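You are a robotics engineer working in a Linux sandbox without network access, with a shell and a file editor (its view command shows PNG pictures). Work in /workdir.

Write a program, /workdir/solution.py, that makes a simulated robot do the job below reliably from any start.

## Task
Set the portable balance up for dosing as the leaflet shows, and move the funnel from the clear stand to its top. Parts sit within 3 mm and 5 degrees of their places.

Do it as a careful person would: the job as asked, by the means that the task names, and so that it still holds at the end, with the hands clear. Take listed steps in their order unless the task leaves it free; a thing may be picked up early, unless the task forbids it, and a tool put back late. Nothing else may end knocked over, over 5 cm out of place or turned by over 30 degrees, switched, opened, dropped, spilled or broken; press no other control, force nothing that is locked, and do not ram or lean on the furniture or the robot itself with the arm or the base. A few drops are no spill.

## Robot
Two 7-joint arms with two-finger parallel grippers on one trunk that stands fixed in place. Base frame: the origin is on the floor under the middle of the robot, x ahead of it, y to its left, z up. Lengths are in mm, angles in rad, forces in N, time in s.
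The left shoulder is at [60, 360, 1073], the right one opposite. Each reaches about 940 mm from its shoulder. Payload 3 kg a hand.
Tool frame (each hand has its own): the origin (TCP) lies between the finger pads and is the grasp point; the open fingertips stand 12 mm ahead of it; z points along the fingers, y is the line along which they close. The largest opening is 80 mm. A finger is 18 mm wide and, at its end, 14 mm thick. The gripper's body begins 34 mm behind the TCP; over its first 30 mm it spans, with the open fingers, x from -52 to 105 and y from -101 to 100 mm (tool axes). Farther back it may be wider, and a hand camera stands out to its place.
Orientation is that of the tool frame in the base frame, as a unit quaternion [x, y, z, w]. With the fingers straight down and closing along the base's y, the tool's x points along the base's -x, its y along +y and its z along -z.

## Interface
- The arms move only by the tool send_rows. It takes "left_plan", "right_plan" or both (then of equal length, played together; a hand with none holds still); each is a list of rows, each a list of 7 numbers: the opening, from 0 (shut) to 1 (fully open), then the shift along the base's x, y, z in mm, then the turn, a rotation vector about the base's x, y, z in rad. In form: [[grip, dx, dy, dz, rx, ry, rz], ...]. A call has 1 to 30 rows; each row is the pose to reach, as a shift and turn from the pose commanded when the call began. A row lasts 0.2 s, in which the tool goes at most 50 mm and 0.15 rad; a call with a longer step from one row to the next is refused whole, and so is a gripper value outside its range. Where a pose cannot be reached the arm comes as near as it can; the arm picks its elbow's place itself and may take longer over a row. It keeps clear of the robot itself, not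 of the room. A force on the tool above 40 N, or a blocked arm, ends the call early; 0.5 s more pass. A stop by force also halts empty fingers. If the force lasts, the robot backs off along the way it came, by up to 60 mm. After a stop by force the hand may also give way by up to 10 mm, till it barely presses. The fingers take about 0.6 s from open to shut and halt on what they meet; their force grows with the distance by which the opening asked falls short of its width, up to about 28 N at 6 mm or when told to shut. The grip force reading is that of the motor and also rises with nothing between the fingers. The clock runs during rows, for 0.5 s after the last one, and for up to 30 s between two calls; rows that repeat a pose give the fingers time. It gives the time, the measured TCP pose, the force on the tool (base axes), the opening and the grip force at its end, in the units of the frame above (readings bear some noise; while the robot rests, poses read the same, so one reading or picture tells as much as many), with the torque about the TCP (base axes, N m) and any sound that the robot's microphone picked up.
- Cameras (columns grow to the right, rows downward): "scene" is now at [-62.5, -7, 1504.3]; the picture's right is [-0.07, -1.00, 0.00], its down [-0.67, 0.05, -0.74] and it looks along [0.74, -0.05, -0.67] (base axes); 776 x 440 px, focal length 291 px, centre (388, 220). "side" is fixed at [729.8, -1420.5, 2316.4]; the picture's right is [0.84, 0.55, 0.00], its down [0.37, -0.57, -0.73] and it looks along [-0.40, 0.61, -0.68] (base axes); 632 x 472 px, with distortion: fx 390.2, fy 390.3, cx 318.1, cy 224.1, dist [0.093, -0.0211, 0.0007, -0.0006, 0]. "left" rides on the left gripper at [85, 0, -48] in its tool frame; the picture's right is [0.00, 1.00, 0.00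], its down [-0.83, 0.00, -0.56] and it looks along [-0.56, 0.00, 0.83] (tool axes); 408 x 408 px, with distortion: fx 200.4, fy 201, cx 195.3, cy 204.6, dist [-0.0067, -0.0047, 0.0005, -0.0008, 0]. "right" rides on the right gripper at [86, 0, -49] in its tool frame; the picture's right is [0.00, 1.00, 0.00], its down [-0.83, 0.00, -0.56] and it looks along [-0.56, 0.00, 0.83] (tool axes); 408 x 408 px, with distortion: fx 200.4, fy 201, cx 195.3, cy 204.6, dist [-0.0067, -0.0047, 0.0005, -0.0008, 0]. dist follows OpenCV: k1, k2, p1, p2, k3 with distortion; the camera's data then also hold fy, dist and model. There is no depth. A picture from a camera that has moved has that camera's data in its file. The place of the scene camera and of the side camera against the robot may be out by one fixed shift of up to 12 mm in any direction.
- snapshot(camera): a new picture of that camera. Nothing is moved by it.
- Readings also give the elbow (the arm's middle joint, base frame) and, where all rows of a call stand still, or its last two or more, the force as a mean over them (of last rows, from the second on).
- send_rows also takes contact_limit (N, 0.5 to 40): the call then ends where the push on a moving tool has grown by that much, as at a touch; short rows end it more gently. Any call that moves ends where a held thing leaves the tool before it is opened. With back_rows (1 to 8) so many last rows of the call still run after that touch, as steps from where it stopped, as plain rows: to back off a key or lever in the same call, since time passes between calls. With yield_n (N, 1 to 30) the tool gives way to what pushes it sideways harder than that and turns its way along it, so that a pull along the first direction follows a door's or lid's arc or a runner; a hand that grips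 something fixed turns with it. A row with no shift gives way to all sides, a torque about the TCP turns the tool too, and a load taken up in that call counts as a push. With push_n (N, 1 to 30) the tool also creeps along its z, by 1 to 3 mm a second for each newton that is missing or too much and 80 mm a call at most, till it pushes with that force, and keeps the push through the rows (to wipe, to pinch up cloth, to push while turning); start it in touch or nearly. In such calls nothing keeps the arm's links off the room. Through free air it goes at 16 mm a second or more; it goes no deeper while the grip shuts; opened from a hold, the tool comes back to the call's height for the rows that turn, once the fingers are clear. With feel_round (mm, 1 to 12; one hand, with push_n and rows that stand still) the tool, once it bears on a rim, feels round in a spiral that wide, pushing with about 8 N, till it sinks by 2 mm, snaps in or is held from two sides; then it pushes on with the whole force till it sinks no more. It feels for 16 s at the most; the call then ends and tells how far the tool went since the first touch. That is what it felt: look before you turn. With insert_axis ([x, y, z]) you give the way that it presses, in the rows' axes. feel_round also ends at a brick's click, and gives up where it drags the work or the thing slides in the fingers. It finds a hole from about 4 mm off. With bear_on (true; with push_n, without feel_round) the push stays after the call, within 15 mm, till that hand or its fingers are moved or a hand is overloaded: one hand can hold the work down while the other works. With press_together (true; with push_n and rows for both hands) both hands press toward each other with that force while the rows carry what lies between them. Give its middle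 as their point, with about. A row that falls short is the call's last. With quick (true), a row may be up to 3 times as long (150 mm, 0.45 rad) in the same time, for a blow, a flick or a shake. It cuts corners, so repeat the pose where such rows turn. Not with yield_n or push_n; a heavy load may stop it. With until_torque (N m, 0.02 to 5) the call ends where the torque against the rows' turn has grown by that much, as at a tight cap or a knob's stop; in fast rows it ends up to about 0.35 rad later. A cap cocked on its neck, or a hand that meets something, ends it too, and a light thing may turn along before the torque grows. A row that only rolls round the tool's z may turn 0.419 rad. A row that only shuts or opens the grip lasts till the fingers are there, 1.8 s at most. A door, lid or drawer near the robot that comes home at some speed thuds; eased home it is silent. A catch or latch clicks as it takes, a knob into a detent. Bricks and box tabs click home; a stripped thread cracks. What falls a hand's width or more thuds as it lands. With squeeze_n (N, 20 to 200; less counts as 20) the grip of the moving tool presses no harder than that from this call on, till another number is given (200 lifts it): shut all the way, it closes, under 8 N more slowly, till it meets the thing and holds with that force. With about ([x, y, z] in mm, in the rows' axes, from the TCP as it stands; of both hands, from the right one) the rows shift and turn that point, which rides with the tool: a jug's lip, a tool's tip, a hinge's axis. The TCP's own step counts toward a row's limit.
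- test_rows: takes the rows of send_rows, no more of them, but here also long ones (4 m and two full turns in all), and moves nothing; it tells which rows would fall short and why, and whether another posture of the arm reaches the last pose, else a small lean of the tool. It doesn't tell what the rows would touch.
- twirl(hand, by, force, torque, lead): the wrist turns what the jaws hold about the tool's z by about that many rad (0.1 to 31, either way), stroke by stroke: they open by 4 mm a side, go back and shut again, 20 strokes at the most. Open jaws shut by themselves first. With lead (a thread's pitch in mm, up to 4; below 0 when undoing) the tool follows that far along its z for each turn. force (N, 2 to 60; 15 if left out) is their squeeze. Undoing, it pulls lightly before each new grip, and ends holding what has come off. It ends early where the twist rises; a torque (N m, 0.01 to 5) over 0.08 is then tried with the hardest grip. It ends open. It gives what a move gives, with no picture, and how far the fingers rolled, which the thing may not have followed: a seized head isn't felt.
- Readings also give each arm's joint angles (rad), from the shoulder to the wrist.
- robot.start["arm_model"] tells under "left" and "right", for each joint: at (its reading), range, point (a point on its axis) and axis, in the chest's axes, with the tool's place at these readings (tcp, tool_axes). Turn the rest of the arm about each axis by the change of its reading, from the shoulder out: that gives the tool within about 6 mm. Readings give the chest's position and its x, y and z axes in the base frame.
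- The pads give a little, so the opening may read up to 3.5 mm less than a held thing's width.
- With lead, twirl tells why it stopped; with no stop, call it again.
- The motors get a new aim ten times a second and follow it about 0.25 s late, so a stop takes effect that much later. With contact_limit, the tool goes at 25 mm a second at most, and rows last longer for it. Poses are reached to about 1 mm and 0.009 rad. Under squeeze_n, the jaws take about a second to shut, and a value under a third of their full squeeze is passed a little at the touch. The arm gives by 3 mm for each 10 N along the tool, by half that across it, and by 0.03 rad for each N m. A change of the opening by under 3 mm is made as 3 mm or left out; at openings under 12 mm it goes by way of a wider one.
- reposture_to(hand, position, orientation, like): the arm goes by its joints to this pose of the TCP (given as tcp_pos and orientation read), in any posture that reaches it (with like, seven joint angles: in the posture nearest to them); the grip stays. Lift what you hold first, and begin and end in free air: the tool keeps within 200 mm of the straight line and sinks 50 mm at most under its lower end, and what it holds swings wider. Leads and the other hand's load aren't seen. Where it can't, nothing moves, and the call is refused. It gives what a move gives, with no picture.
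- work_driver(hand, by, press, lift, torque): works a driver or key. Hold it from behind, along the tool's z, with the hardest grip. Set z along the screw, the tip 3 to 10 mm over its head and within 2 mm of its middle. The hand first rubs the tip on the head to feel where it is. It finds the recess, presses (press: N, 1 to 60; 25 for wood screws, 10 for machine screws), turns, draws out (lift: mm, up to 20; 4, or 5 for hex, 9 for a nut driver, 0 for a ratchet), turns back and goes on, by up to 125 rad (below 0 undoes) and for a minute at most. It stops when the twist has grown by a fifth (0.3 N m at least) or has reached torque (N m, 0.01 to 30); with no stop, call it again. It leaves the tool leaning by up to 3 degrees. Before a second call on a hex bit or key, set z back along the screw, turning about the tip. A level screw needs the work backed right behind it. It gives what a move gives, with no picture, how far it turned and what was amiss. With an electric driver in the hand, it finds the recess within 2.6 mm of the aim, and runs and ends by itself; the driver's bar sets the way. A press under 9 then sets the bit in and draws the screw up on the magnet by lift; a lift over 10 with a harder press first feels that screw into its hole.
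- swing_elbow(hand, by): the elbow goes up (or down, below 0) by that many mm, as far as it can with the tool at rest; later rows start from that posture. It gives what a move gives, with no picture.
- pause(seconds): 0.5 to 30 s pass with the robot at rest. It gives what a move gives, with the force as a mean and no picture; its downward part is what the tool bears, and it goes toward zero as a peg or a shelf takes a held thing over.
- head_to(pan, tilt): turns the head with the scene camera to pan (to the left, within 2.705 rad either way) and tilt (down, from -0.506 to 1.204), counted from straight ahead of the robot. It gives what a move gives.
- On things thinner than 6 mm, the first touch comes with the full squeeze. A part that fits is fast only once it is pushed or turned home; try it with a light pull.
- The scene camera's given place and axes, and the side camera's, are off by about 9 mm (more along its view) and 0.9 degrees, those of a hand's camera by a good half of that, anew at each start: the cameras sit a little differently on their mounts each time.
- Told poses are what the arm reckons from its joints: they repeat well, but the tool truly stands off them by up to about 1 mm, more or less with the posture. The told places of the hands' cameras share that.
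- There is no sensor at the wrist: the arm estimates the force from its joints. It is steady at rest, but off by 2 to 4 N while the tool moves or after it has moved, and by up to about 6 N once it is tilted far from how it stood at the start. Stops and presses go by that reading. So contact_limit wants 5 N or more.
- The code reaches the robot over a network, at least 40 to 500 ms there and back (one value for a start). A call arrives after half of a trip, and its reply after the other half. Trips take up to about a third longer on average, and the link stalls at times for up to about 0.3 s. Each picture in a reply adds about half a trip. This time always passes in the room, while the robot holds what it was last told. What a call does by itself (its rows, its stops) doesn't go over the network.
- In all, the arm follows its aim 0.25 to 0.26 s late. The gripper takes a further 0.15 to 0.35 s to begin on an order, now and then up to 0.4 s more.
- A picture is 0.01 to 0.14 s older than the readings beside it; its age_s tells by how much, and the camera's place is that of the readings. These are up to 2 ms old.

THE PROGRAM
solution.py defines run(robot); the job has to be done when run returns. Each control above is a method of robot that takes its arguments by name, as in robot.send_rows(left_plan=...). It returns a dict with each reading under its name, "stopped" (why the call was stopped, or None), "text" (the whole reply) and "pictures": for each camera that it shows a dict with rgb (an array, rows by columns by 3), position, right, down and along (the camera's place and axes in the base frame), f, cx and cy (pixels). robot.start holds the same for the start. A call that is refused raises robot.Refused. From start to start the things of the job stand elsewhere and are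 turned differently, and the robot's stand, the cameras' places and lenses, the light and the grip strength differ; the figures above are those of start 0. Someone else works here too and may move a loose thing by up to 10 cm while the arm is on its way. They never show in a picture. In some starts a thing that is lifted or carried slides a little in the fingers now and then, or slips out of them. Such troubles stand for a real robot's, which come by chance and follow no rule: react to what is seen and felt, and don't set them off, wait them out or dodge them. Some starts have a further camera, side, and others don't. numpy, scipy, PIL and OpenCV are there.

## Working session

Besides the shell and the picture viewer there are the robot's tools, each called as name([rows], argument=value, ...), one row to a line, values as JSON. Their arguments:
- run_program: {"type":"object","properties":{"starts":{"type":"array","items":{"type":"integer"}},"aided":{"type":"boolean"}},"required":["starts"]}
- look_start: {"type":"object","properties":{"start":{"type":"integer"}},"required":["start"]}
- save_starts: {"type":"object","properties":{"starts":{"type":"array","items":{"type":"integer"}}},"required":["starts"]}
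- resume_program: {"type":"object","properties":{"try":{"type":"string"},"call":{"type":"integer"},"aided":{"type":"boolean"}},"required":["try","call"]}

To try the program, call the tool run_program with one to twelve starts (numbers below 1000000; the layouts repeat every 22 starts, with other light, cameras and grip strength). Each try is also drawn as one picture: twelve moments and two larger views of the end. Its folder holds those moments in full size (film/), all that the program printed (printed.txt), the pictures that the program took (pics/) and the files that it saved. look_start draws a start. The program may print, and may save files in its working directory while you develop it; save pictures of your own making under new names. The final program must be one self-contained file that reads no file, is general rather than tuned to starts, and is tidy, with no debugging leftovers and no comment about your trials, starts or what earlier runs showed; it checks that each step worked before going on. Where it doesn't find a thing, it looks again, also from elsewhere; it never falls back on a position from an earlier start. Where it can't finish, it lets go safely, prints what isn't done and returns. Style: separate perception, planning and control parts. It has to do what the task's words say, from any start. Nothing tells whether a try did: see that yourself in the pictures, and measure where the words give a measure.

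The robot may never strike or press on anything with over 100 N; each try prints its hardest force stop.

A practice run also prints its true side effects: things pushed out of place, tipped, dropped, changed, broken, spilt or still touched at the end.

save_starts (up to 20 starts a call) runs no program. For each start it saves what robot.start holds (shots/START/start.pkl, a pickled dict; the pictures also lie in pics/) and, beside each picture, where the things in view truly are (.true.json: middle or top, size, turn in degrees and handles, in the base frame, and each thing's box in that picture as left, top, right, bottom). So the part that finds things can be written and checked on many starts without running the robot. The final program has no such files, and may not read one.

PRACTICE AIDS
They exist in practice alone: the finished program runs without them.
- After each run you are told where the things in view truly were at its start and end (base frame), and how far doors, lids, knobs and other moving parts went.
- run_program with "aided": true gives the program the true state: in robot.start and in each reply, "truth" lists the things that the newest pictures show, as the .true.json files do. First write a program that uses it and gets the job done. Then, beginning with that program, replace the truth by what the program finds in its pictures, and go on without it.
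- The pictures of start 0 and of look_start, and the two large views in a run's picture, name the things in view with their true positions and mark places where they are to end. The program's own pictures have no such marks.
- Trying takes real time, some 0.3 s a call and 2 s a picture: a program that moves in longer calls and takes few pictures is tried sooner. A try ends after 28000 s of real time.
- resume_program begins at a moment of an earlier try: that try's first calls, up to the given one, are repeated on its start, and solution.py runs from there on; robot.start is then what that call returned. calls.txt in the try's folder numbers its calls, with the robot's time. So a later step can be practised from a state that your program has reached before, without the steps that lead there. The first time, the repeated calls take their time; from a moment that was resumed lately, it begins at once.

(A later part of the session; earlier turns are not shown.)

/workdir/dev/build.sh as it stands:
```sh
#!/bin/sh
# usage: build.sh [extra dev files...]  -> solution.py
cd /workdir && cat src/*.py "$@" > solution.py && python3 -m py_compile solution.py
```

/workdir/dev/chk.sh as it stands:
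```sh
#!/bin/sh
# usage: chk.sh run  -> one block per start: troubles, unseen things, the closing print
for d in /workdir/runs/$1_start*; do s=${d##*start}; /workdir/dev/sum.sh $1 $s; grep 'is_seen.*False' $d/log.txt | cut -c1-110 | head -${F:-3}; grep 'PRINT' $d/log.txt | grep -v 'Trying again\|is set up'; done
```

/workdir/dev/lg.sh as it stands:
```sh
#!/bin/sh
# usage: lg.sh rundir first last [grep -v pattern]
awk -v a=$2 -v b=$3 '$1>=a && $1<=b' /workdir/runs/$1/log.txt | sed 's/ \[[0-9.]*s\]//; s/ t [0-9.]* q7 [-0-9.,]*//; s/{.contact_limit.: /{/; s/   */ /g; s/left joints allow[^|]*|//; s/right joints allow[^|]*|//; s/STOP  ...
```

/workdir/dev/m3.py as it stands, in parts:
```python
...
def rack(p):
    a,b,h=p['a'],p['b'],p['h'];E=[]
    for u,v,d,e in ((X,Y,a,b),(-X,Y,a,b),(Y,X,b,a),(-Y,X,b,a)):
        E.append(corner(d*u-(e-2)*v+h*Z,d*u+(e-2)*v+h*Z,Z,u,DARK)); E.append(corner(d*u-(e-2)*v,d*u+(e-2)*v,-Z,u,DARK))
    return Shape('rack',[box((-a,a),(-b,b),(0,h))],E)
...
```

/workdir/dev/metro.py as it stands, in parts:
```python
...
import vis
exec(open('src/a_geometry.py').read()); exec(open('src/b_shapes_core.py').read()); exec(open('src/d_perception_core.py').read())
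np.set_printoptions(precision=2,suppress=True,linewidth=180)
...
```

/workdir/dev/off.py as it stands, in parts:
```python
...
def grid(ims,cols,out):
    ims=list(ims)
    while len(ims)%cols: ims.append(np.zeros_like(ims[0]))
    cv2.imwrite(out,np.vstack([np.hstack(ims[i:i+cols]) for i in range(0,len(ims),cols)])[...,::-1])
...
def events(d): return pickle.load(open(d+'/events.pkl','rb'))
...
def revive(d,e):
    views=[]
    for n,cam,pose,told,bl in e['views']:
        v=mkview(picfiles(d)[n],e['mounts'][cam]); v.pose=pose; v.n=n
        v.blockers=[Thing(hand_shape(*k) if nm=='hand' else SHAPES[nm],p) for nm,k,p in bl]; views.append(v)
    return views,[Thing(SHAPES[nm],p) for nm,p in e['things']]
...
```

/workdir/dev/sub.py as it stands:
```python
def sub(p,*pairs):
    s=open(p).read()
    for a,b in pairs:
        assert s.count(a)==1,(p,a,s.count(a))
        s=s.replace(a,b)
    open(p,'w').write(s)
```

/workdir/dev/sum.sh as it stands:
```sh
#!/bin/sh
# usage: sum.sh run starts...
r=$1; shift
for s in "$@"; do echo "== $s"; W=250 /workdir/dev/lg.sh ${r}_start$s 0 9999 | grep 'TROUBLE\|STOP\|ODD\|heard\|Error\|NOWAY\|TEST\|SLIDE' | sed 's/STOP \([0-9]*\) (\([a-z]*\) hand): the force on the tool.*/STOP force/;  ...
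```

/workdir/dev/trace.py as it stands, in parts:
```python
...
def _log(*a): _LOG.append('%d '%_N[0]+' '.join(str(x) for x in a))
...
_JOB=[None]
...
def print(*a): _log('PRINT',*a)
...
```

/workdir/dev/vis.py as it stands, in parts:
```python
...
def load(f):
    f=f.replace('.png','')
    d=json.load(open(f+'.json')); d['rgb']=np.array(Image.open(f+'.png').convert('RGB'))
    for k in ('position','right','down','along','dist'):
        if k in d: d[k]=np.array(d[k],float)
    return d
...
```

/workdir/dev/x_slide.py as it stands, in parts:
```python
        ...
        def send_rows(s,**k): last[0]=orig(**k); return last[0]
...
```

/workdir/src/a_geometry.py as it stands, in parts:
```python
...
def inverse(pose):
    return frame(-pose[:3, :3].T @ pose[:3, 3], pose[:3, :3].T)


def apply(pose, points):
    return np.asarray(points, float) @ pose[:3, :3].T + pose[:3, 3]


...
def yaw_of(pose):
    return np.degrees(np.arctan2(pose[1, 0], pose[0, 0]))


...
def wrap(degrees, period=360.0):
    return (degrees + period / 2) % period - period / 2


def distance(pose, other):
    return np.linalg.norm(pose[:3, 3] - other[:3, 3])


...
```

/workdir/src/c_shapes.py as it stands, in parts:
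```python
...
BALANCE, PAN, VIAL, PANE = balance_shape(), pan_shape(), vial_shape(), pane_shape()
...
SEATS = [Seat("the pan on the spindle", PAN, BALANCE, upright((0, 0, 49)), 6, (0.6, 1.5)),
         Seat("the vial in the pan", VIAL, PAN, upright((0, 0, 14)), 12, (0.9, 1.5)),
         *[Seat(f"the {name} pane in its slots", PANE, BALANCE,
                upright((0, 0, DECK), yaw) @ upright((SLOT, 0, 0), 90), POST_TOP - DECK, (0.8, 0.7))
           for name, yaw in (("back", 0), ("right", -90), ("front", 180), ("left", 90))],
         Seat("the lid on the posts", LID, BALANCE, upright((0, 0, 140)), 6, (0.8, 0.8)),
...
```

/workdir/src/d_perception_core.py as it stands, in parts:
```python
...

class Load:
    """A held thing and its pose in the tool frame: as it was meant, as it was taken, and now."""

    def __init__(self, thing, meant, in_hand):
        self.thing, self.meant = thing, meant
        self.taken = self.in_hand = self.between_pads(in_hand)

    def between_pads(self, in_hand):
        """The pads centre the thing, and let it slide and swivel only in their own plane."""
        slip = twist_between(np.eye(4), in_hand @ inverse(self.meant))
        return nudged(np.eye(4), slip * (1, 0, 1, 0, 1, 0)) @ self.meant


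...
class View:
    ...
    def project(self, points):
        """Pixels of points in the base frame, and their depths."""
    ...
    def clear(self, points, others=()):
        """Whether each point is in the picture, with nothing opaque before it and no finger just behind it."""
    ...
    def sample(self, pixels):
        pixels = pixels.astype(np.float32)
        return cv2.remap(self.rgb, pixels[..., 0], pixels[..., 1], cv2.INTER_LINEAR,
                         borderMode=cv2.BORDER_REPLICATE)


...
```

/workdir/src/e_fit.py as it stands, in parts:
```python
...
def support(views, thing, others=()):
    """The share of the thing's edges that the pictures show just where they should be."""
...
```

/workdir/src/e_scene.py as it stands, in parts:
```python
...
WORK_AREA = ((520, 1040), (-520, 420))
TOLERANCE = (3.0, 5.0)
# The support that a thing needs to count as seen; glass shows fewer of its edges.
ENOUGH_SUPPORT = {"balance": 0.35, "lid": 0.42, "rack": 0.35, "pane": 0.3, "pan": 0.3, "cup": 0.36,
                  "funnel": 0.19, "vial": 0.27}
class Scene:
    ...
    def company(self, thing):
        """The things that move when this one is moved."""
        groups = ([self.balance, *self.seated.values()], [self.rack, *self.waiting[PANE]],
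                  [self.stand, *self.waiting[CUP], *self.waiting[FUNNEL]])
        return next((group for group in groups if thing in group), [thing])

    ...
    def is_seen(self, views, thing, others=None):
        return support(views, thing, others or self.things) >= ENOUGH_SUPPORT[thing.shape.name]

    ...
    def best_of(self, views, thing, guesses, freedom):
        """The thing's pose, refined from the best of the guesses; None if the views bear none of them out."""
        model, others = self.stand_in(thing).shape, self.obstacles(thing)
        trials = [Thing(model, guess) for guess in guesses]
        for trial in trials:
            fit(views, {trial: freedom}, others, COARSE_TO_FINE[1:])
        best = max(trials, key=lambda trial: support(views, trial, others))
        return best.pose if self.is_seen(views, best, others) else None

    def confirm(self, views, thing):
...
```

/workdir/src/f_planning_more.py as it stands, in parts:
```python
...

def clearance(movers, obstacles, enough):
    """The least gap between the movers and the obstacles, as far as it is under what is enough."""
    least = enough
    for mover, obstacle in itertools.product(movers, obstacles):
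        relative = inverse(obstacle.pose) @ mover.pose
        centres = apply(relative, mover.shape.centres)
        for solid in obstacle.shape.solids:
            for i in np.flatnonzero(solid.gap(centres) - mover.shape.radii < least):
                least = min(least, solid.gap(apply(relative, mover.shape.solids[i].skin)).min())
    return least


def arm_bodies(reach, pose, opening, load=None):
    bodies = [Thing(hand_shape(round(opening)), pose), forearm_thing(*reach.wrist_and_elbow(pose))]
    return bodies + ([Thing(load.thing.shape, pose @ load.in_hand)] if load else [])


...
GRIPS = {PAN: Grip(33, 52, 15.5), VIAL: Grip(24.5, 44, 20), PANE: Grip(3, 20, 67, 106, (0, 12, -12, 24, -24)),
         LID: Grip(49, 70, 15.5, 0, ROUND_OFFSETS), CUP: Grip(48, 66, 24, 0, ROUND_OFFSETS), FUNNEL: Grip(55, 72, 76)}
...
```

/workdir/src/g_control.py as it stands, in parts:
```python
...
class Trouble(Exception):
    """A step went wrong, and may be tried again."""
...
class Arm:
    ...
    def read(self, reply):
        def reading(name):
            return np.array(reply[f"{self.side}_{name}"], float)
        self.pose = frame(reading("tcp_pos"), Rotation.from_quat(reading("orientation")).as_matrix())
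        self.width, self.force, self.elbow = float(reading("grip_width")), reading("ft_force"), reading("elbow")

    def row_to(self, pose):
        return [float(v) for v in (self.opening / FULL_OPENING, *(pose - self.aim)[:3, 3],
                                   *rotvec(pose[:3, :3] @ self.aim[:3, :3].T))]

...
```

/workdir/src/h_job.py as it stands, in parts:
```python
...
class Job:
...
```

run_program(starts=[32,34,35,36,37,38,39,40,41,42,43,55], aided=true)

```text
start 32: the program ran to its end; ended at 559 s after 359 calls; force stops 0; side effects: none; picture: runs/036_start32/film.png
truly, at the start (base frame, mm): black vial pan middle [636.0, -226.0, 738.0], turned -53.0 degrees; dosing vial middle [742.0, -205.0, 753.0], turned -100.0 degrees; glass pane middle [666.0, 251.0, 782.0], turned 9.0 degrees; glass pane middle [672.0, 211.0, 782.0], turned 9.0 degrees; glass pane middle [678.0, 172.0, 782.0], turned 9.0 degrees; glass pane middle [685.0, 132.0, 782.0], turned 9.0 degrees; shield lid middle [885.0, 179.0, 740.0], turned -84.0 degrees; black funnel cup middle [868.0, -253.0, 810.0], turned -97.0 degrees; powder funnel middle [860.0, -323.0, 795.0], turned -97.0 degrees; pane rack middle [675.0, 191.0, 739.0], turned -81.0 degrees; portable balance middle [780.0, -50.0, 798.0], turned -90.0 degrees; clear stand middle [864.0, -289.0, 767.0], turned -97.0 degrees
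truly, at the end (base frame, mm): black vial pan middle [771.0, -35.0, 787.0], turned -38.0 degrees; dosing vial middle [771.0, -35.0, 816.0], turned -56.0 degrees; glass pane middle [827.0, -21.0, 820.0], turned -76.0 degrees; glass pane middle [785.0, -91.0, 820.0], turned 14.0 degrees; glass pane middle [716.0, -49.0, 820.0], turned -76.0 degrees; glass pane middle [758.0, 20.0, 820.0], turned 14.0 degrees; shield lid middle [771.0, -34.0, 880.0], turned -76.0 degrees; black funnel cup middle [770.0, -34.0, 896.0], turned -135.0 degrees; powder funnel middle [770.0, -34.0, 894.0], turned -97.0 degrees; pane rack middle [675.0, 191.0, 739.0], turned -81.0 degrees

start 34: the program ran to its end; ended at 572 s after 378 calls; force stops 0; side effects: none; picture: runs/036_start34/film.png
truly, at the start (base frame, mm): black vial pan middle [710.0, -261.0, 738.0], turned -117.0 degrees; dosing vial middle [730.0, -357.0, 753.0], turned -127.0 degrees; glass pane middle [668.0, 215.0, 782.0], turned 34.0 degrees; glass pane middle [690.0, 181.0, 782.0], turned 34.0 degrees; glass pane middle [713.0, 148.0, 782.0], turned 34.0 degrees; glass pane middle [735.0, 115.0, 782.0], turned 34.0 degrees; shield lid middle [885.0, 212.0, 740.0], turned -73.0 degrees; black funnel cup middle [841.0, -247.0, 810.0], turned -99.0 degrees; powder funnel middle [830.0, -316.0, 795.0], turned -99.0 degrees; pane rack middle [701.0, 165.0, 739.0], turned -56.0 degrees; clear stand middle [835.0, -282.0, 767.0], turned -99.0 degrees; portable balance middle [780.0, -50.0, 798.0], turned -90.0 degrees
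truly, at the end (base frame, mm): black vial pan middle [779.0, -23.0, 787.0], turned -91.0 degrees; dosing vial middle [780.0, -23.0, 816.0], turned -110.0 degrees; glass pane middle [795.0, -78.0, 820.0], turned 17.0 degrees; glass pane middle [834.0, -7.0, 820.0], turned -73.0 degrees; glass pane middle [762.0, 31.0, 820.0], turned 17.0 degrees; glass pane middle [724.0, -40.0, 820.0], turned -73.0 degrees; shield lid middle [779.0, -24.0, 880.0], turned -73.0 degrees; black funnel cup middle [779.0, -24.0, 896.0], turned -126.0 degrees; powder funnel middle [779.0, -24.0, 894.0], turned -97.0 degrees; pane rack middle [700.0, 166.0, 739.0], turned -56.0 degrees; clear stand middle [835.0, -282.0, 767.0], turned -99.0 degrees

start 35: the program ran to its end; ended at 581 s after 360 calls; force stops 0; side effects: none; picture: runs/036_start35/film.png
truly, at the start (base frame, mm): black vial pan middle [614.0, -212.0, 738.0], turned -86.0 degrees; dosing vial middle [752.0, -325.0, 753.0], turned -95.0 degrees; glass pane middle [679.0, 280.0, 782.0], turned 4.0 degrees; glass pane middle [682.0, 240.0, 782.0], turned 4.0 degrees; glass pane middle [685.0, 200.0, 782.0], turned 4.0 degrees; glass pane middle [688.0, 161.0, 782.0], turned 4.0 degrees; shield lid middle [869.0, 219.0, 740.0], turned -73.0 degrees; black funnel cup middle [875.0, -281.0, 810.0], turned -108.0 degrees; powder funnel middle [853.0, -348.0, 795.0], turned -108.0 degrees; pane rack middle [684.0, 220.0, 739.0], turned -86.0 degrees; portable balance middle [780.0, -50.0, 798.0], turned -90.0 degrees; clear stand middle [864.0, -316.0, 767.0], turned -108.0 degrees
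truly, at the end (base frame, mm): black vial pan middle [770.0, -35.0, 787.0], turned -69.0 degrees; dosing vial middle [770.0, -34.0, 816.0], turned -81.0 degrees; glass pane middle [825.0, -21.0, 820.0], turned -75.0 degrees; glass pane middle [785.0, -90.0, 820.0], turned 15.0 degrees; glass pane middle [715.0, -49.0, 820.0], turned -75.0 degrees; glass pane middle [756.0, 20.0, 820.0], turned 15.0 degrees; shield lid middle [770.0, -36.0, 880.0], turned -75.0 degrees; black funnel cup middle [769.0, -35.0, 896.0], turned -131.0 degrees; powder funnel middle [769.0, -35.0, 894.0], turned -109.0 degrees; pane rack middle [684.0, 221.0, 739.0], turned -86.0 degrees

start 36: the program ran to its end; ended at 690 s after 384 calls; force stops 0; side effects: none; picture: runs/036_start36/film.png
truly, at the start (base frame, mm): black vial pan middle [638.0, -193.0, 738.0], turned -80.0 degrees; dosing vial middle [728.0, -256.0, 753.0], turned -78.0 degrees; glass pane middle [713.0, 247.0, 782.0], turned -27.0 degrees; glass pane middle [695.0, 212.0, 782.0], turned -27.0 degrees; glass pane middle [677.0, 176.0, 782.0], turned -27.0 degrees; glass pane middle [659.0, 140.0, 782.0], turned -27.0 degrees; shield lid middle [905.0, 189.0, 740.0], turned -114.0 degrees; black funnel cup middle [822.0, -272.0, 810.0], turned -97.0 degrees; powder funnel middle [813.0, -341.0, 795.0], turned -97.0 degrees; clear stand middle [817.0, -307.0, 767.0], turned -97.0 degrees; portable balance middle [780.0, -50.0, 798.0], turned -90.0 degrees; pane rack middle [686.0, 194.0, 739.0], turned -117.0 degrees
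truly, at the end (base frame, mm): black vial pan middle [772.0, -35.0, 787.0], turned -65.0 degrees; dosing vial middle [771.0, -35.0, 816.0], turned -64.0 degrees; glass pane middle [759.0, 20.0, 820.0], turned 15.0 degrees; glass pane middle [717.0, -50.0, 820.0], turned -76.0 degrees; glass pane middle [787.0, -90.0, 820.0], turned 15.0 degrees; glass pane middle [827.0, -21.0, 820.0], turned -76.0 degrees; shield lid middle [772.0, -34.0, 880.0], turned -76.0 degrees; black funnel cup middle [772.0, -34.0, 896.0], turned -126.0 degrees; powder funnel middle [772.0, -34.0, 894.0], turned -104.0 degrees; pane rack middle [687.0, 194.0, 739.0], turned -117.0 degrees; clear stand middle [818.0, -306.0, 767.0], turned -97.0 degrees

start 37: the program ran to its end; ended at 612 s after 362 calls; force stops 0; side effects: none; picture: runs/036_start37/film.png
truly, at the start (base frame, mm): black vial pan middle [633.0, -206.0, 738.0], turned -72.0 degrees; dosing vial middle [687.0, -352.0, 753.0], turned -88.0 degrees; glass pane middle [625.0, 226.0, 782.0], turned 34.0 degrees; glass pane middle [647.0, 193.0, 782.0], turned 34.0 degrees; glass pane middle [669.0, 160.0, 782.0], turned 34.0 degrees; glass pane middle [691.0, 126.0, 782.0], turned 34.0 degrees; shield lid middle [903.0, 233.0, 740.0], turned -95.0 degrees; black funnel cup middle [873.0, -220.0, 810.0], turned -130.0 degrees; powder funnel middle [828.0, -274.0, 795.0], turned -130.0 degrees; pane rack middle [658.0, 176.0, 739.0], turned -56.0 degrees; clear stand middle [850.0, -248.0, 767.0], turned -130.0 degrees; portable balance middle [780.0, -50.0, 798.0], turned -90.0 degrees
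truly, at the end (base frame, mm): black vial pan middle [779.0, -25.0, 787.0], turned -56.0 degrees; dosing vial middle [778.0, -25.0, 816.0], turned -72.0 degrees; glass pane middle [763.0, 29.0, 820.0], turned 16.0 degrees; glass pane middle [724.0, -41.0, 820.0], turned -74.0 degrees; glass pane middle [834.0, -10.0, 820.0], turned -74.0 degrees; glass pane middle [794.0, -80.0, 820.0], turned -164.0 degrees; shield lid middle [779.0, -26.0, 880.0], turned -74.0 degrees; black funnel cup middle [779.0, -25.0, 896.0], turned -137.0 degrees; powder funnel middle [779.0, -25.0, 894.0], turned -129.0 degrees; pane rack middle [659.0, 175.0, 739.0], turned -57.0 degrees; clear stand middle [850.0, -248.0, 767.0], turned -130.0 degrees

start 38: the program ran to its end; ended at 653 s after 427 calls; force stops 0; side effects: none; picture: runs/036_start38/film.png
truly, at the start (base frame, mm): black vial pan middle [629.0, -176.0, 738.0], turned -97.0 degrees; dosing vial middle [621.0, -260.0, 753.0], turned -90.0 degrees; glass pane middle [677.0, 197.0, 782.0], turned -24.0 degrees; glass pane middle [661.0, 160.0, 782.0], turned -24.0 degrees; glass pane middle [645.0, 124.0, 782.0], turned -24.0 degrees; glass pane middle [629.0, 87.0, 782.0], turned -24.0 degrees; shield lid middle [821.0, 170.0, 740.0], turned -94.0 degrees; black funnel cup middle [834.0, -261.0, 810.0], turned -69.0 degrees; powder funnel middle [858.0, -326.0, 795.0], turned -69.0 degrees; pane rack middle [653.0, 142.0, 739.0], turned -114.0 degrees; clear stand middle [846.0, -294.0, 767.0], turned -69.0 degrees; portable balance middle [780.0, -50.0, 798.0], turned -90.0 degrees
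truly, at the end (base frame, mm): black vial pan middle [773.0, -36.0, 787.0], turned -113.0 degrees; dosing vial middle [772.0, -36.0, 816.0], turned -76.0 degrees; glass pane middle [828.0, -22.0, 820.0], turned -76.0 degrees; glass pane middle [786.0, -91.0, 820.0], turned 14.0 degrees; glass pane middle [718.0, -49.0, 820.0], turned -76.0 degrees; glass pane middle [760.0, 20.0, 820.0], turned 14.0 degrees; shield lid middle [774.0, -36.0, 880.0], turned -77.0 degrees; black funnel cup middle [774.0, -36.0, 896.0], turned -56.0 degrees; powder funnel middle [774.0, -36.0, 894.0], turned -71.0 degrees; pane rack middle [655.0, 146.0, 739.0], turned -112.0 degrees; clear stand middle [846.0, -295.0, 767.0], turned -69.0 degrees

start 39: the program ran to its end; ended at 610 s after 384 calls; force stops 0; side effects: none; picture: runs/036_start39/film.png
truly, at the start (base frame, mm): black vial pan middle [713.0, -220.0, 738.0], turned -103.0 degrees; dosing vial middle [633.0, -251.0, 753.0], turned -116.0 degrees; glass pane middle [677.0, 191.0, 782.0], turned 7.0 degrees; glass pane middle [682.0, 152.0, 782.0], turned 7.0 degrees; glass pane middle [688.0, 112.0, 782.0], turned 7.0 degrees; glass pane middle [693.0, 72.0, 782.0], turned 7.0 degrees; shield lid middle [907.0, 209.0, 740.0], turned -104.0 degrees; black funnel cup middle [858.0, -240.0, 810.0], turned -100.0 degrees; powder funnel middle [846.0, -309.0, 795.0], turned -100.0 degrees; pane rack middle [685.0, 132.0, 739.0], turned -83.0 degrees; clear stand middle [852.0, -276.0, 767.0], turned -100.0 degrees
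truly, at the end (base frame, mm): black vial pan middle [781.0, -26.0, 787.0], turned 93.0 degrees; dosing vial middle [781.0, -26.0, 816.0], turned -100.0 degrees; glass pane middle [764.0, 29.0, 820.0], turned 16.0 degrees; glass pane middle [725.0, -42.0, 820.0], turned -74.0 degrees; glass pane middle [795.0, -81.0, 820.0], turned 15.0 degrees; glass pane middle [835.0, -10.0, 820.0], turned -74.0 degrees; shield lid middle [780.0, -26.0, 880.0], turned -74.0 degrees; black funnel cup middle [780.0, -26.0, 896.0], turned -128.0 degrees; powder funnel middle [780.0, -26.0, 894.0], turned -99.0 degrees; pane rack middle [685.0, 133.0, 739.0], turned -83.0 degrees; clear stand middle [852.0, -278.0, 767.0], turned -100.0 degrees

start 40: the program ran to its end; ended at 471 s after 263 calls; force stops 0; side effects: none; picture: runs/036_start40/film.png
truly, at the start (base frame, mm): black vial pan middle [712.0, -219.0, 738.0], turned -119.0 degrees; dosing vial middle [689.0, -374.0, 753.0], turned -126.0 degrees; glass pane middle [699.0, 234.0, 782.0], turned -23.0 degrees; glass pane middle [684.0, 197.0, 782.0], turned -23.0 degrees; glass pane middle [668.0, 161.0, 782.0], turned -23.0 degrees; glass pane middle [652.0, 124.0, 782.0], turned -23.0 degrees; shield lid middle [914.0, 206.0, 740.0], turned -119.0 degrees; black funnel cup middle [842.0, -253.0, 810.0], turned -110.0 degrees; powder funnel middle [817.0, -319.0, 795.0], turned -110.0 degrees; clear stand middle [829.0, -287.0, 767.0], turned -110.0 degrees; pane rack middle [676.0, 179.0, 739.0], turned -113.0 degrees; portable balance middle [780.0, -50.0, 798.0], turned -90.0 degrees
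truly, at the end (base frame, mm): black vial pan middle [779.0, -27.0, 787.0], turned -118.0 degrees; dosing vial middle [779.0, -27.0, 816.0], turned -112.0 degrees; glass pane middle [834.0, -11.0, 820.0], turned -75.0 degrees; glass pane middle [794.0, -82.0, 820.0], turned 15.0 degrees; glass pane middle [724.0, -41.0, 820.0], turned -75.0 degrees; glass pane middle [669.0, 167.0, 754.0], turned -23.0 degrees; shield lid middle [914.0, 206.0, 740.0], turned -119.0 degrees; black funnel cup middle [842.0, -253.0, 810.0], turned -110.0 degrees; powder funnel middle [817.0, -319.0, 795.0], turned -110.0 degrees; pane rack middle [675.0, 179.0, 739.0], turned -113.0 degrees; clear stand middle [829.0, -287.0, 767.0], turned -110.0 degrees

start 41: the program ran to its end; ended at 559 s after 363 calls; force stops 0; side effects: none; picture: runs/036_start41/film.png
truly, at the start (base frame, mm): black vial pan middle [710.0, -194.0, 738.0], turned -67.0 degrees; dosing vial middle [617.0, -331.0, 753.0], turned -103.0 degrees; glass pane middle [694.0, 207.0, 782.0], turned 13.0 degrees; glass pane middle [704.0, 168.0, 782.0], turned 13.0 degrees; glass pane middle [713.0, 129.0, 782.0], turned 13.0 degrees; glass pane middle [722.0, 90.0, 782.0], turned 13.0 degrees; shield lid middle [888.0, 242.0, 740.0], turned -105.0 degrees; black funnel cup middle [856.0, -309.0, 810.0], turned -83.0 degrees; powder funnel middle [865.0, -379.0, 795.0], turned -83.0 degrees; pane rack middle [708.0, 148.0, 739.0], turned -77.0 degrees; portable balance middle [780.0, -50.0, 798.0], turned -90.0 degrees; clear stand middle [861.0, -345.0, 767.0], turned -83.0 degrees
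truly, at the end (base frame, mm): black vial pan middle [780.0, -26.0, 787.0], turned -59.0 degrees; dosing vial middle [781.0, -26.0, 816.0], turned -89.0 degrees; glass pane middle [796.0, -80.0, 820.0], turned 16.0 degrees; glass pane middle [835.0, -9.0, 820.0], turned -74.0 degrees; glass pane middle [764.0, 30.0, 820.0], turned -165.0 degrees; glass pane middle [725.0, -40.0, 820.0], turned 106.0 degrees; shield lid middle [779.0, -25.0, 880.0], turned -74.0 degrees; black funnel cup middle [779.0, -26.0, 896.0], turned -53.0 degrees; powder funnel middle [779.0, -26.0, 894.0], turned -81.0 degrees; pane rack middle [708.0, 149.0, 739.0], turned -77.0 degrees; clear stand middle [861.0, -346.0, 767.0], turned -82.0 degrees

start 42: the program ran to its end; ended at 609 s after 379 calls; force stops 0; side effects: none; picture: runs/036_start42/film.png
truly, at the start (base frame, mm): black vial pan middle [757.0, -271.0, 738.0], turned -88.0 degrees; dosing vial middle [776.0, -332.0, 753.0], turned -115.0 degrees; glass pane middle [649.0, 215.0, 782.0], turned -4.0 degrees; glass pane middle [646.0, 175.0, 782.0], turned -4.0 degrees; glass pane middle [643.0, 135.0, 782.0], turned -4.0 degrees; glass pane middle [641.0, 95.0, 782.0], turned -4.0 degrees; shield lid middle [801.0, 125.0, 740.0], turned -86.0 degrees; black funnel cup middle [945.0, -205.0, 810.0], turned -126.0 degrees; powder funnel middle [903.0, -262.0, 795.0], turned -126.0 degrees; pane rack middle [645.0, 155.0, 739.0], turned -94.0 degrees; portable balance middle [780.0, -50.0, 798.0], turned -90.0 degrees
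truly, at the end (base frame, mm): black vial pan middle [768.0, -42.0, 787.0], turned -60.0 degrees; dosing vial middle [768.0, -42.0, 816.0], turned -108.0 degrees; glass pane middle [823.0, -28.0, 820.0], turned -76.0 degrees; glass pane middle [781.0, -97.0, 820.0], turned 14.0 degrees; glass pane middle [712.0, -55.0, 820.0], turned -76.0 degrees; glass pane middle [754.0, 13.0, 820.0], turned 14.0 degrees; shield lid middle [767.0, -41.0, 880.0], turned -76.0 degrees; black funnel cup middle [768.0, -41.0, 896.0], turned -143.0 degrees; powder funnel middle [768.0, -41.0, 894.0], turned -120.0 degrees; pane rack middle [645.0, 156.0, 739.0], turned -94.0 degrees

start 43: the program ran to its end; ended at 717 s after 358 calls; force stops 0; side effects: none; picture: runs/036_start43/film.png
truly, at the start (base frame, mm): black vial pan middle [607.0, -105.0, 738.0], turned -106.0 degrees; dosing vial middle [604.0, -284.0, 753.0], turned -95.0 degrees; glass pane middle [691.0, 292.0, 782.0], turned 15.0 degrees; glass pane middle [701.0, 253.0, 782.0], turned 15.0 degrees; glass pane middle [711.0, 214.0, 782.0], turned 15.0 degrees; glass pane middle [722.0, 176.0, 782.0], turned 15.0 degrees; shield lid middle [932.0, 215.0, 740.0], turned -99.0 degrees; black funnel cup middle [822.0, -199.0, 810.0], turned -94.0 degrees; powder funnel middle [817.0, -269.0, 795.0], turned -94.0 degrees; pane rack middle [706.0, 234.0, 739.0], turned -75.0 degrees; clear stand middle [819.0, -235.0, 767.0], turned -94.0 degrees; portable balance middle [780.0, -50.0, 798.0], turned -90.0 degrees
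truly, at the end (base frame, mm): black vial pan middle [772.0, -36.0, 787.0], turned -92.0 degrees; dosing vial middle [772.0, -37.0, 816.0], turned -88.0 degrees; glass pane middle [758.0, 19.0, 820.0], turned 14.0 degrees; glass pane middle [717.0, -49.0, 820.0], turned -76.0 degrees; glass pane middle [786.0, -92.0, 820.0], turned 14.0 degrees; glass pane middle [827.0, -23.0, 820.0], turned -76.0 degrees; shield lid middle [772.0, -36.0, 880.0], turned -76.0 degrees; black funnel cup middle [772.0, -36.0, 896.0], turned -140.0 degrees; powder funnel middle [772.0, -36.0, 894.0], turned -95.0 degrees; pane rack middle [706.0, 236.0, 739.0], turned -75.0 degrees; clear stand middle [819.0, -235.0, 767.0], turned -95.0 degrees

start 55: the program ran to its end; ended at 710 s after 359 calls; force stops 0; side effects: none; picture: runs/036_start55/film.png
truly, at the start (base frame, mm): black vial pan middle [713.0, -202.0, 738.0], turned -65.0 degrees; dosing vial middle [713.0, -341.0, 753.0], turned -100.0 degrees; glass pane middle [699.0, 241.0, 782.0], turned 2.0 degrees; glass pane middle [700.0, 201.0, 782.0], turned 2.0 degrees; glass pane middle [702.0, 161.0, 782.0], turned 2.0 degrees; glass pane middle [704.0, 121.0, 782.0], turned 2.0 degrees; shield lid middle [930.0, 207.0, 740.0], turned -85.0 degrees; black funnel cup middle [904.0, -285.0, 810.0], turned -126.0 degrees; powder funnel middle [863.0, -342.0, 795.0], turned -126.0 degrees; pane rack middle [701.0, 181.0, 739.0], turned -88.0 degrees
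truly, at the end (base frame, mm): black vial pan middle [781.0, -24.0, 787.0], turned -56.0 degrees; dosing vial middle [781.0, -24.0, 816.0], turned -84.0 degrees; glass pane middle [835.0, -8.0, 820.0], turned -73.0 degrees; glass pane middle [796.0, -79.0, 820.0], turned 17.0 degrees; glass pane middle [725.0, -40.0, 820.0], turned -73.0 degrees; glass pane middle [764.0, 30.0, 820.0], turned 17.0 degrees; shield lid middle [780.0, -25.0, 880.0], turned -73.0 degrees; black funnel cup middle [780.0, -24.0, 896.0], turned -147.0 degrees; powder funnel middle [780.0, -24.0, 894.0], turned -124.0 degrees; pane rack middle [701.0, 184.0, 739.0], turned -87.0 degrees
```

```bash
cd /workdir && dev/chk.sh 036 | grep -v NOWAY; W=150 dev/lg.sh 036_start40 205 232 'TEXT\|rack' | grep -B8 -A6 'TROUBLE' | head -40
```

```text
== 32
== 34
271 TROUBLE the lid is not where it was
== 35
== 36
298 measure_held lid True off seat [-0.8 -0.6 32.4 0.4 -1. 0.5] SLIDE [ 0.3 0.5 -4. ]
== 37
== 38
294 measure_held lid False off seat [-0.6 0. 31.2 -0.2 0.2 0. ] SLIDE [-0.6 0.6 -5.3]
294 TROUBLE the lid is not in the hand as it should be
294 is_seen lid False (773.4 -34.9 896.1 y-76.2 l0.4) 0.24 0.48 TRUE [775.0, -36.0, 910.0] err [-1.5  1.1  0.6
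== 39
== 40
240 rows l 9 [ 0. 0. 138.7] g0 -> [651.3 123.3 895.8] f [-0.2 -0.4 0.7] w 0.0 STOP 4 (left hand): the held thing left the tool; th
240 ODD [('glass pane', [669.0, 167.0, 757.0], -23.0, 93)]
240 TROUBLE the pane slipped out of the fingers
241 ODD [('glass pane', [669.0, 167.0, 754.0], -23.0, 90)]
251 TROUBLE the pane is not where it was
257 TROUBLE STUCK the pane or its place is out of reach
251 is_seen rack False (857.1 -115.2 726.2 y103.3 l0.0) 0.09 TRUE [675.0, 179.0, 739.0] err [ 182.1 -294.2    
251 is_seen pane False (796.2 -129.3 734.2 y-75.0 l0.1) 0.02 TRUE [794.0, -82.0, 820.0] err [  2.3 -47.3 -36.8
257 PRINT Stopped, as the pane or its place is out of reach.
263 PRINT Not done: the left pane in its slots; the lid on the posts; the cup in the lid's collar; the funnel in the cup
== 41
== 42
== 43
== 55
```

```bash
cd /workdir && W=150 dev/lg.sh 036_start40 238 250 'TEXT\|ODD' | head -24; ls runs/036_start40/pics/*.png | tail -12 | tr '\n' ' '; cat dev/x_drop.py; cat dev/mont.py
```

```text
238 rows l 3 [0. 0. 0.] g0 -> [651.2 123.7 815. ] f [-0.1 -0.4 1.2] w 2.7
239 rows l 9 [ 0. 0. 30.] g0 {12.0} -> [651.2 123.4 845.1] f [ 0. -1.9 -0.9] w 2.7
240 rows l 9 [ 0. 0. 138.7] g0 -> [651.3 123.3 895.8] f [-0.2 -0.4 0.7] w 0.0 STOP 4 (left hand): the held thing left the tool; the commanded pose is 
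240 TROUBLE the pane slipped out of the fingers
240 PRINT Trying again, as the pane slipped out of the fingers.
241 rows l 3 [0. 0. 0.] g12 -> [651.5 123.2 896.1] f [-0.7 -0.6 1.2] w 11.9
242 rows l 4 [ 0. 0. 22.1] g12 -> [651. 123.1 917.9] f [-0.5 -0.8 1.6] w 11.9
243 rows r 3 [0. 0. 0.] g80 -> [ 785.5 -171.9 957.5] f [ 0. 0.5 -1.1] w 79.9
245 is_seen balance True (778.8 -27.4 726.2 y15.2 l0.0) 0.58 0.60 err [-0.2 -1.3 1.2] yaw -75.0 tilt 0
245 seek balance True (778.8 -27.4 726.2 y15.2 l0.0)
246 is_seen rack True (854.3 -114.4 726.2 y105.0 l0.0) 0.65 err [ 179.3 -293.4 1.2] yaw -113.0 tilt 0
246 seek rack True (854.3 -114.4 726.2 y105.0 l0.0)
246 is_seen pane True (796.2 -129.3 734.2 y105.0 l0.1) 0.61 err [ 2.1 -47.3 -36.8] yaw 15.0 tilt 0
246 seek pane True (796.2 -129.3 734.2 y105.0 l0.1)
246 plan_step the left pane in its slots right cost 2.4 grasp [ 0.9 0. 80.9] pick [-75. -15. 0.1] spare 34 place [195.2 -15. 0. ] spare 53 whole True
248 rows r 26 [ 10.8 41.7 -40.3] g20 -> [ 796. -130.4 916.9] f [-0.3 0.9 -1.6] w 19.7
250 rows l 11 [106.4 88.6 72.6] g80 -> [757.5 212. 991. ] f [ 0.9 -0.4 0.3] w 79.6
250 post_observer [757.5 212. 991. ] [-88. 35.4 -0.1]
runs/036_start40/pics/258_left.png runs/036_start40/pics/259_right.png runs/036_start40/pics/265_left.png runs/036_start40/pics/267_left.png runs/036_start40/pics/273_left.png runs/036_start40/pics/281_left.png runs/036_start40/pics/282_right.png runs/036_start40/pics/283_left.png runs/036_start40/pics/289_right.png runs/036_start40/pics/293_left.png runs/036_start40/pics/294_right.png runs/036_start40/pics/295_right.png 

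def _do(self):
    k=int(open('/workdir/dev/counter').read()); open('/workdir/dev/counter','w').write(str(k+1))
    self.find_everything(); scene=self.scene
    h=(50,100,155)[k%3]; _log('HEIGHT',h)
    def rise(arm):
        if arm.load: raise Trouble('drop')
        Job.rise(self,arm)
    self.rise=rise
    for part in [scene.waiting[VIAL][0],scene.waiting[CUP][0],scene.waiting[FUNNEL][0],scene.waiting[PANE][0],scene.waiting[PANE][3],scene.waiting[PAN][0]]:
        t=best_transfer([a.reach for a in self.arms],[part],part.pose,scene); arm=next(a for a in self.arms if a.reach is t.reach)
        try:
            self.go_over(arm,t); self.pick_up(arm,t)
        except Trouble:
            if arm.load:
                try: arm.move_to(raised(arm.aim,h-30),20,None)
                except Trouble: pass
            arm.load=None; arm.set_opening(GRIPS[part.shape].width+8); self.robot.pause(seconds=2); self.rise(arm); self.look(arm); _log('AFTER',part.shape.name,_truth(part.shape,part.pose))
    for arm in self.arms: self.survey(arm,SURVEYS[0])
Job.do=_do
import sys
from PIL import Image, ImageDraw
def mont(fs,out,cols=3,size=660,rot=True):
    rows=(len(fs)+cols-1)//cols
    W=Image.new('RGB',(size*cols,size*rows))
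    for i,f in enumerate(fs):
        im=Image.open(f).convert('RGB')
        if rot and im.size[0]==im.size[1]: im=im.rotate(180)
        im=im.resize((size,int(size*im.size[1]/im.size[0])),Image.BICUBIC)
        ImageDraw.Draw(im).text((4,4),f.split('/')[-1],fill=(255,255,0))
        W.paste(im,((i%cols)*size,(i//cols)*size))
    W.save(out)
if __name__=='__main__':
    mont(sys.argv[4:],sys.argv[1],int(sys.argv[2]),int(sys.argv[3]))
```

```bash
cd /workdir && ls runs/036_start40/pics/*.png | tail -19 | head -8 | tr '\n' ' '; python3 dev/mont.py v/a.png 2 500 runs/036_start40/pics/283_left.png runs/036_start40/pics/293_left.png; grep -n snapshot runs/036_start40/calls.txt | tail -9 | cut -c1-60
```

```text
runs/036_start40/pics/230_left.png runs/036_start40/pics/232_left.png runs/036_start40/pics/239_left.png runs/036_start40/pics/246_left.png runs/036_start40/pics/247_right.png runs/036_start40/pics/250_left.png runs/036_start40/pics/251_right.png runs/036_start40/pics/258_left.png 231:231 409.3 s snapshot
237:237 417.9 s snapshot
244:244 428.9 s snapshot
245:245 429.3 s snapshot
246:246 432.4 s snapshot
251:251 448.5 s snapshot
255:255 453.4 s snapshot
256:256 453.8 s snapshot
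257:257 456.8 s snapshot
```

View /workdir/v/a.png

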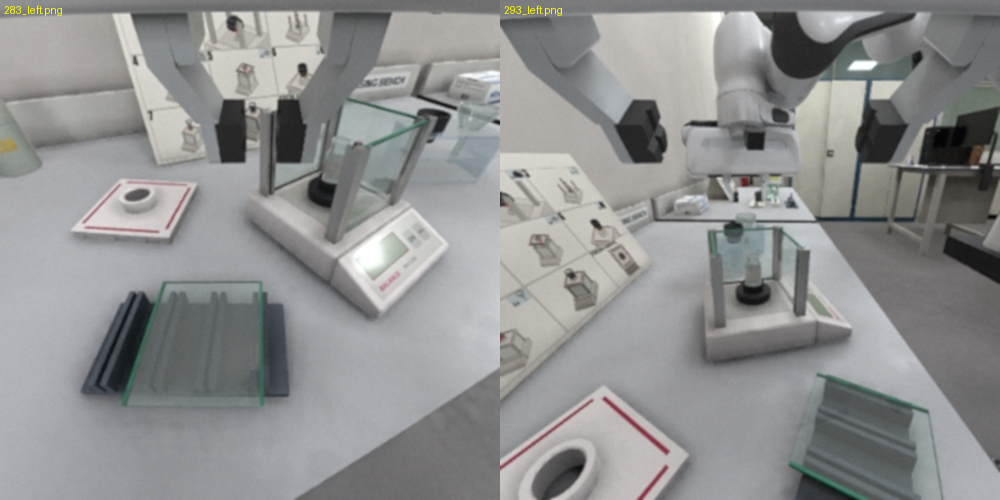

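```bash
cd /workdir && python3 - <<'EOF'
exec(open('dev/sub.py').read())
s=open('src/f_planning_more.py').read()
a=s.index('def clearance('); b=s.index('def arm_bodies')
body=s[a:b]; open('src/f_planning_more.py','w').write(s[:a]+s[b:])
sub('src/d_perception_core.py',('class Load:',body+'class Load:'))
sub('src/e_scene.py',('''        best = max(trials, key=lambda trial: support(views, trial, others))
        return best.pose if self.is_seen(views, best, others) else None
''','''        strangers = [other for other in self.things if other not in self.company(thing)]
        trials = [trial for trial in trials if clearance([trial], strangers, 0) > -MOST_OVERLAP]
        best = max(trials, key=lambda trial: support(views, trial, others), default=None)
        return best.pose if best and self.is_seen(views, best, others) else None
'''),('TOLERANCE = (3.0, 5.0)\n','TOLERANCE = (3.0, 5.0)\nMOST_OVERLAP = 6.0\n'))
EOF
cat > /tmp/t.py <<'EOF'
exec(open('/workdir/dev/off.py').read())
import pickle
print(pickle.load(open(glob.glob('/workdir/shots/*/start.pkl')[0],'rb'))['arm_model']['left']['range'])
for run in ('036_start40','036_start32','036_start35','035_start29'):
    d='runs/'+run; e=[e for e in events(d) if len(e['views'])>4][-1]; views,things=revive(d,e); out=[]
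    for y in (-350,-150,50,250,400):
        xs=np.arange(480,640,1.0); P=np.stack([xs,0*xs+y,0*xs+e['bench']],-1); prof=[]
        for v in views:
            if v.clear(P,things).all(): prof.append(v.sample(v.project(P[None])[0])[0].mean(1))
        out.append((y,[int(xs[np.argmax(np.diff(p))]) for p in prof]))
    print(run,out)
v=views[4]; xs,ys=np.meshgrid(np.arange(1000,450,-1.5),np.arange(650,-100,-1.5),indexing='ij')
ims=[(v.sample(v.project(np.stack([xs,ys,0*xs+725],-1))[0])*180).clip(0,255).astype(np.uint8) for v in (views[0],views[5])]
grid(ims,2,'v/a.png')
EOF
OMP_NUM_THREADS=1 python3 /tmp/t.py
```

```text
[[-2.86234, 2.86234], [-1.72788, 1.72788], [-2.86234, 2.86234], [0.10472, 3.03687], [-2.86234, 2.86234], [-0.57596, 3.12414], [-3.64774, 2.07694]]
036_start40 [(-350, [548, 549, 548, 548]), (-150, [549, 550, 548, 549, 549, 549]), (50, [549, 550, 549, 549, 550, 550, 551]), (250, [550, 551, 551]), (400, [551, 552])]
036_start32 [(-350, [549, 550, 550, 550]), (-150, [550, 548, 549, 550, 551, 550]), (50, [549, 549, 591, 550, 549, 549, 550, 550]), (250, []), (400, [548, 550, 549])]
036_start35 [(-350, [550, 551, 550, 553]), (-150, [550, 549, 550, 551, 551]), (50, [549, 549, 550, 550, 549, 549, 550, 549, 552]), (250, [548]), (400, [548, 549])]
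035_start29 [(-350, [550, 549, 550]), (-150, [548, 549, 549, 548]), (50, [548, 548, 549, 550]), (250, [549, 549]), (400, [548, 549])]
```

View /workdir/v/a.png

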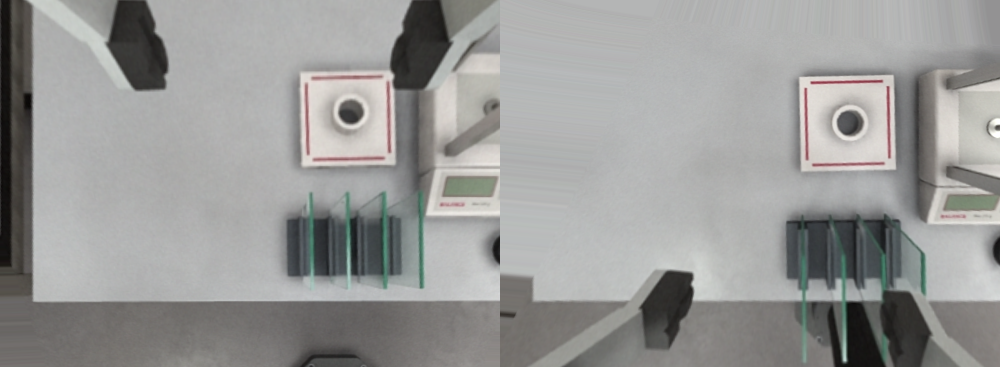

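```bash
cd /workdir && cat > dev/x_inject.py <<'EOF'


# ---- experiment: lets go of parts on their way (not part of the final program)
import os as _os, json as _json
_CFG=_json.load(open('/workdir/dev/inject.json')); _k=int(open('/workdir/dev/counter').read()); open('/workdir/dev/counter','w').write(str(_k+1))
_rng=np.random.default_rng(_k); _INJ=dict(left=None,load=None,seen=set())
_first=_k%4 if _CFG.get('stagger') else 0
_drive=drive
def drive(paths,limit=None):
    arm=next(iter(paths)); job=_JOB[0]
    if arm.load and len(paths)==1 and arm.load.thing.shape.name in _CFG['parts']:
        n=sum(s.part is arm.load.thing.shape for s in job.scene.seated); key=(arm.load.thing.shape.name,n)
        if arm.load is not _INJ['load']:
            _INJ['load']=arm.load; fresh=key not in _INJ['seen'] and (n>=_first or key[0]!='pane')
            _INJ['left']=_rng.uniform(*_CFG['range']) if fresh else None; _INJ['seen'].add(key); _INJ['D']=_INJ['left']
        if _INJ['left'] is not None:
            path=paths[arm]; run_=np.cumsum([distance(a,b) for a,b in zip([arm.aim]+path,path)])
            if run_[-1]<_INJ['left']: _INJ['left']-=run_[-1]
            else:
                k=int(np.searchsorted(run_,_INJ['left'])); path=(path+path[-1:]*4)[:min(k+3,30)]; rows=[arm.row_to(p) for p in path]; shape=arm.load.thing.shape
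                for r in rows[k:]: r[0]=(GRIPS[shape].width+10)/80
                rep=arm.robot.send_rows(**{arm.side+'_plan':rows}); arm.read(rep); arm.aim=path[-1]; _INJ['left']=None
                arm.robot.pause(seconds=1.5); _log('INJECT',key,'D %.0f'%_INJ['D'],arm.pose[:3,3]); _INJ['report']=shape
                raise Trouble('the %s slipped out of the fingers'%shape.name)
    return _drive(paths,limit)
_look0=Job.look
def _look1(self,arm):
    v=_look0(self,arm); tr=self.robot.truth or []; tr=tr if isinstance(tr,list) else tr.get('things',[])
    sh=_INJ.get('report')
    if sh:
        key={'pan':'vial pan','vial':'dosing vial','cup':'funnel cup','funnel':'powder funnel','pane':'glass pane'}.get(sh.name,sh.name)
        m=[t for t in tr if t['name'].endswith(key) and ((t.get('tilt') or 0)>4 or sh is not PANE)]
        if m:
            _INJ['report']=None
            for t in m: _log('FELL',sh.name,t['centre'],'in rack',apply(inverse(self.scene.rack.pose),t['centre']),'yaw',round(wrap(t['yaw']-yaw_of(self.scene.rack.pose),180)),'tilt',t.get('tilt'),'z',t.get('foot_top_z'),'others',[round(apply(inverse(self.scene.rack.pose),p.position)[1]) for p in self.scene.waiting[PANE] if p is not self.transfer.part])
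    return v
Job.look=_look1
if _CFG.get('only'): SEATS[:]=[s for s in SEATS if s.part.name in _CFG['only']]
EOF
echo '{"parts":["pane"],"only":["pane"],"range":[45,300],"stagger":true}' > dev/inject.json; echo 0 > dev/counter
dev/build.sh dev/trace.py dev/x_inject.py && echo ok
```

```text
ok
```

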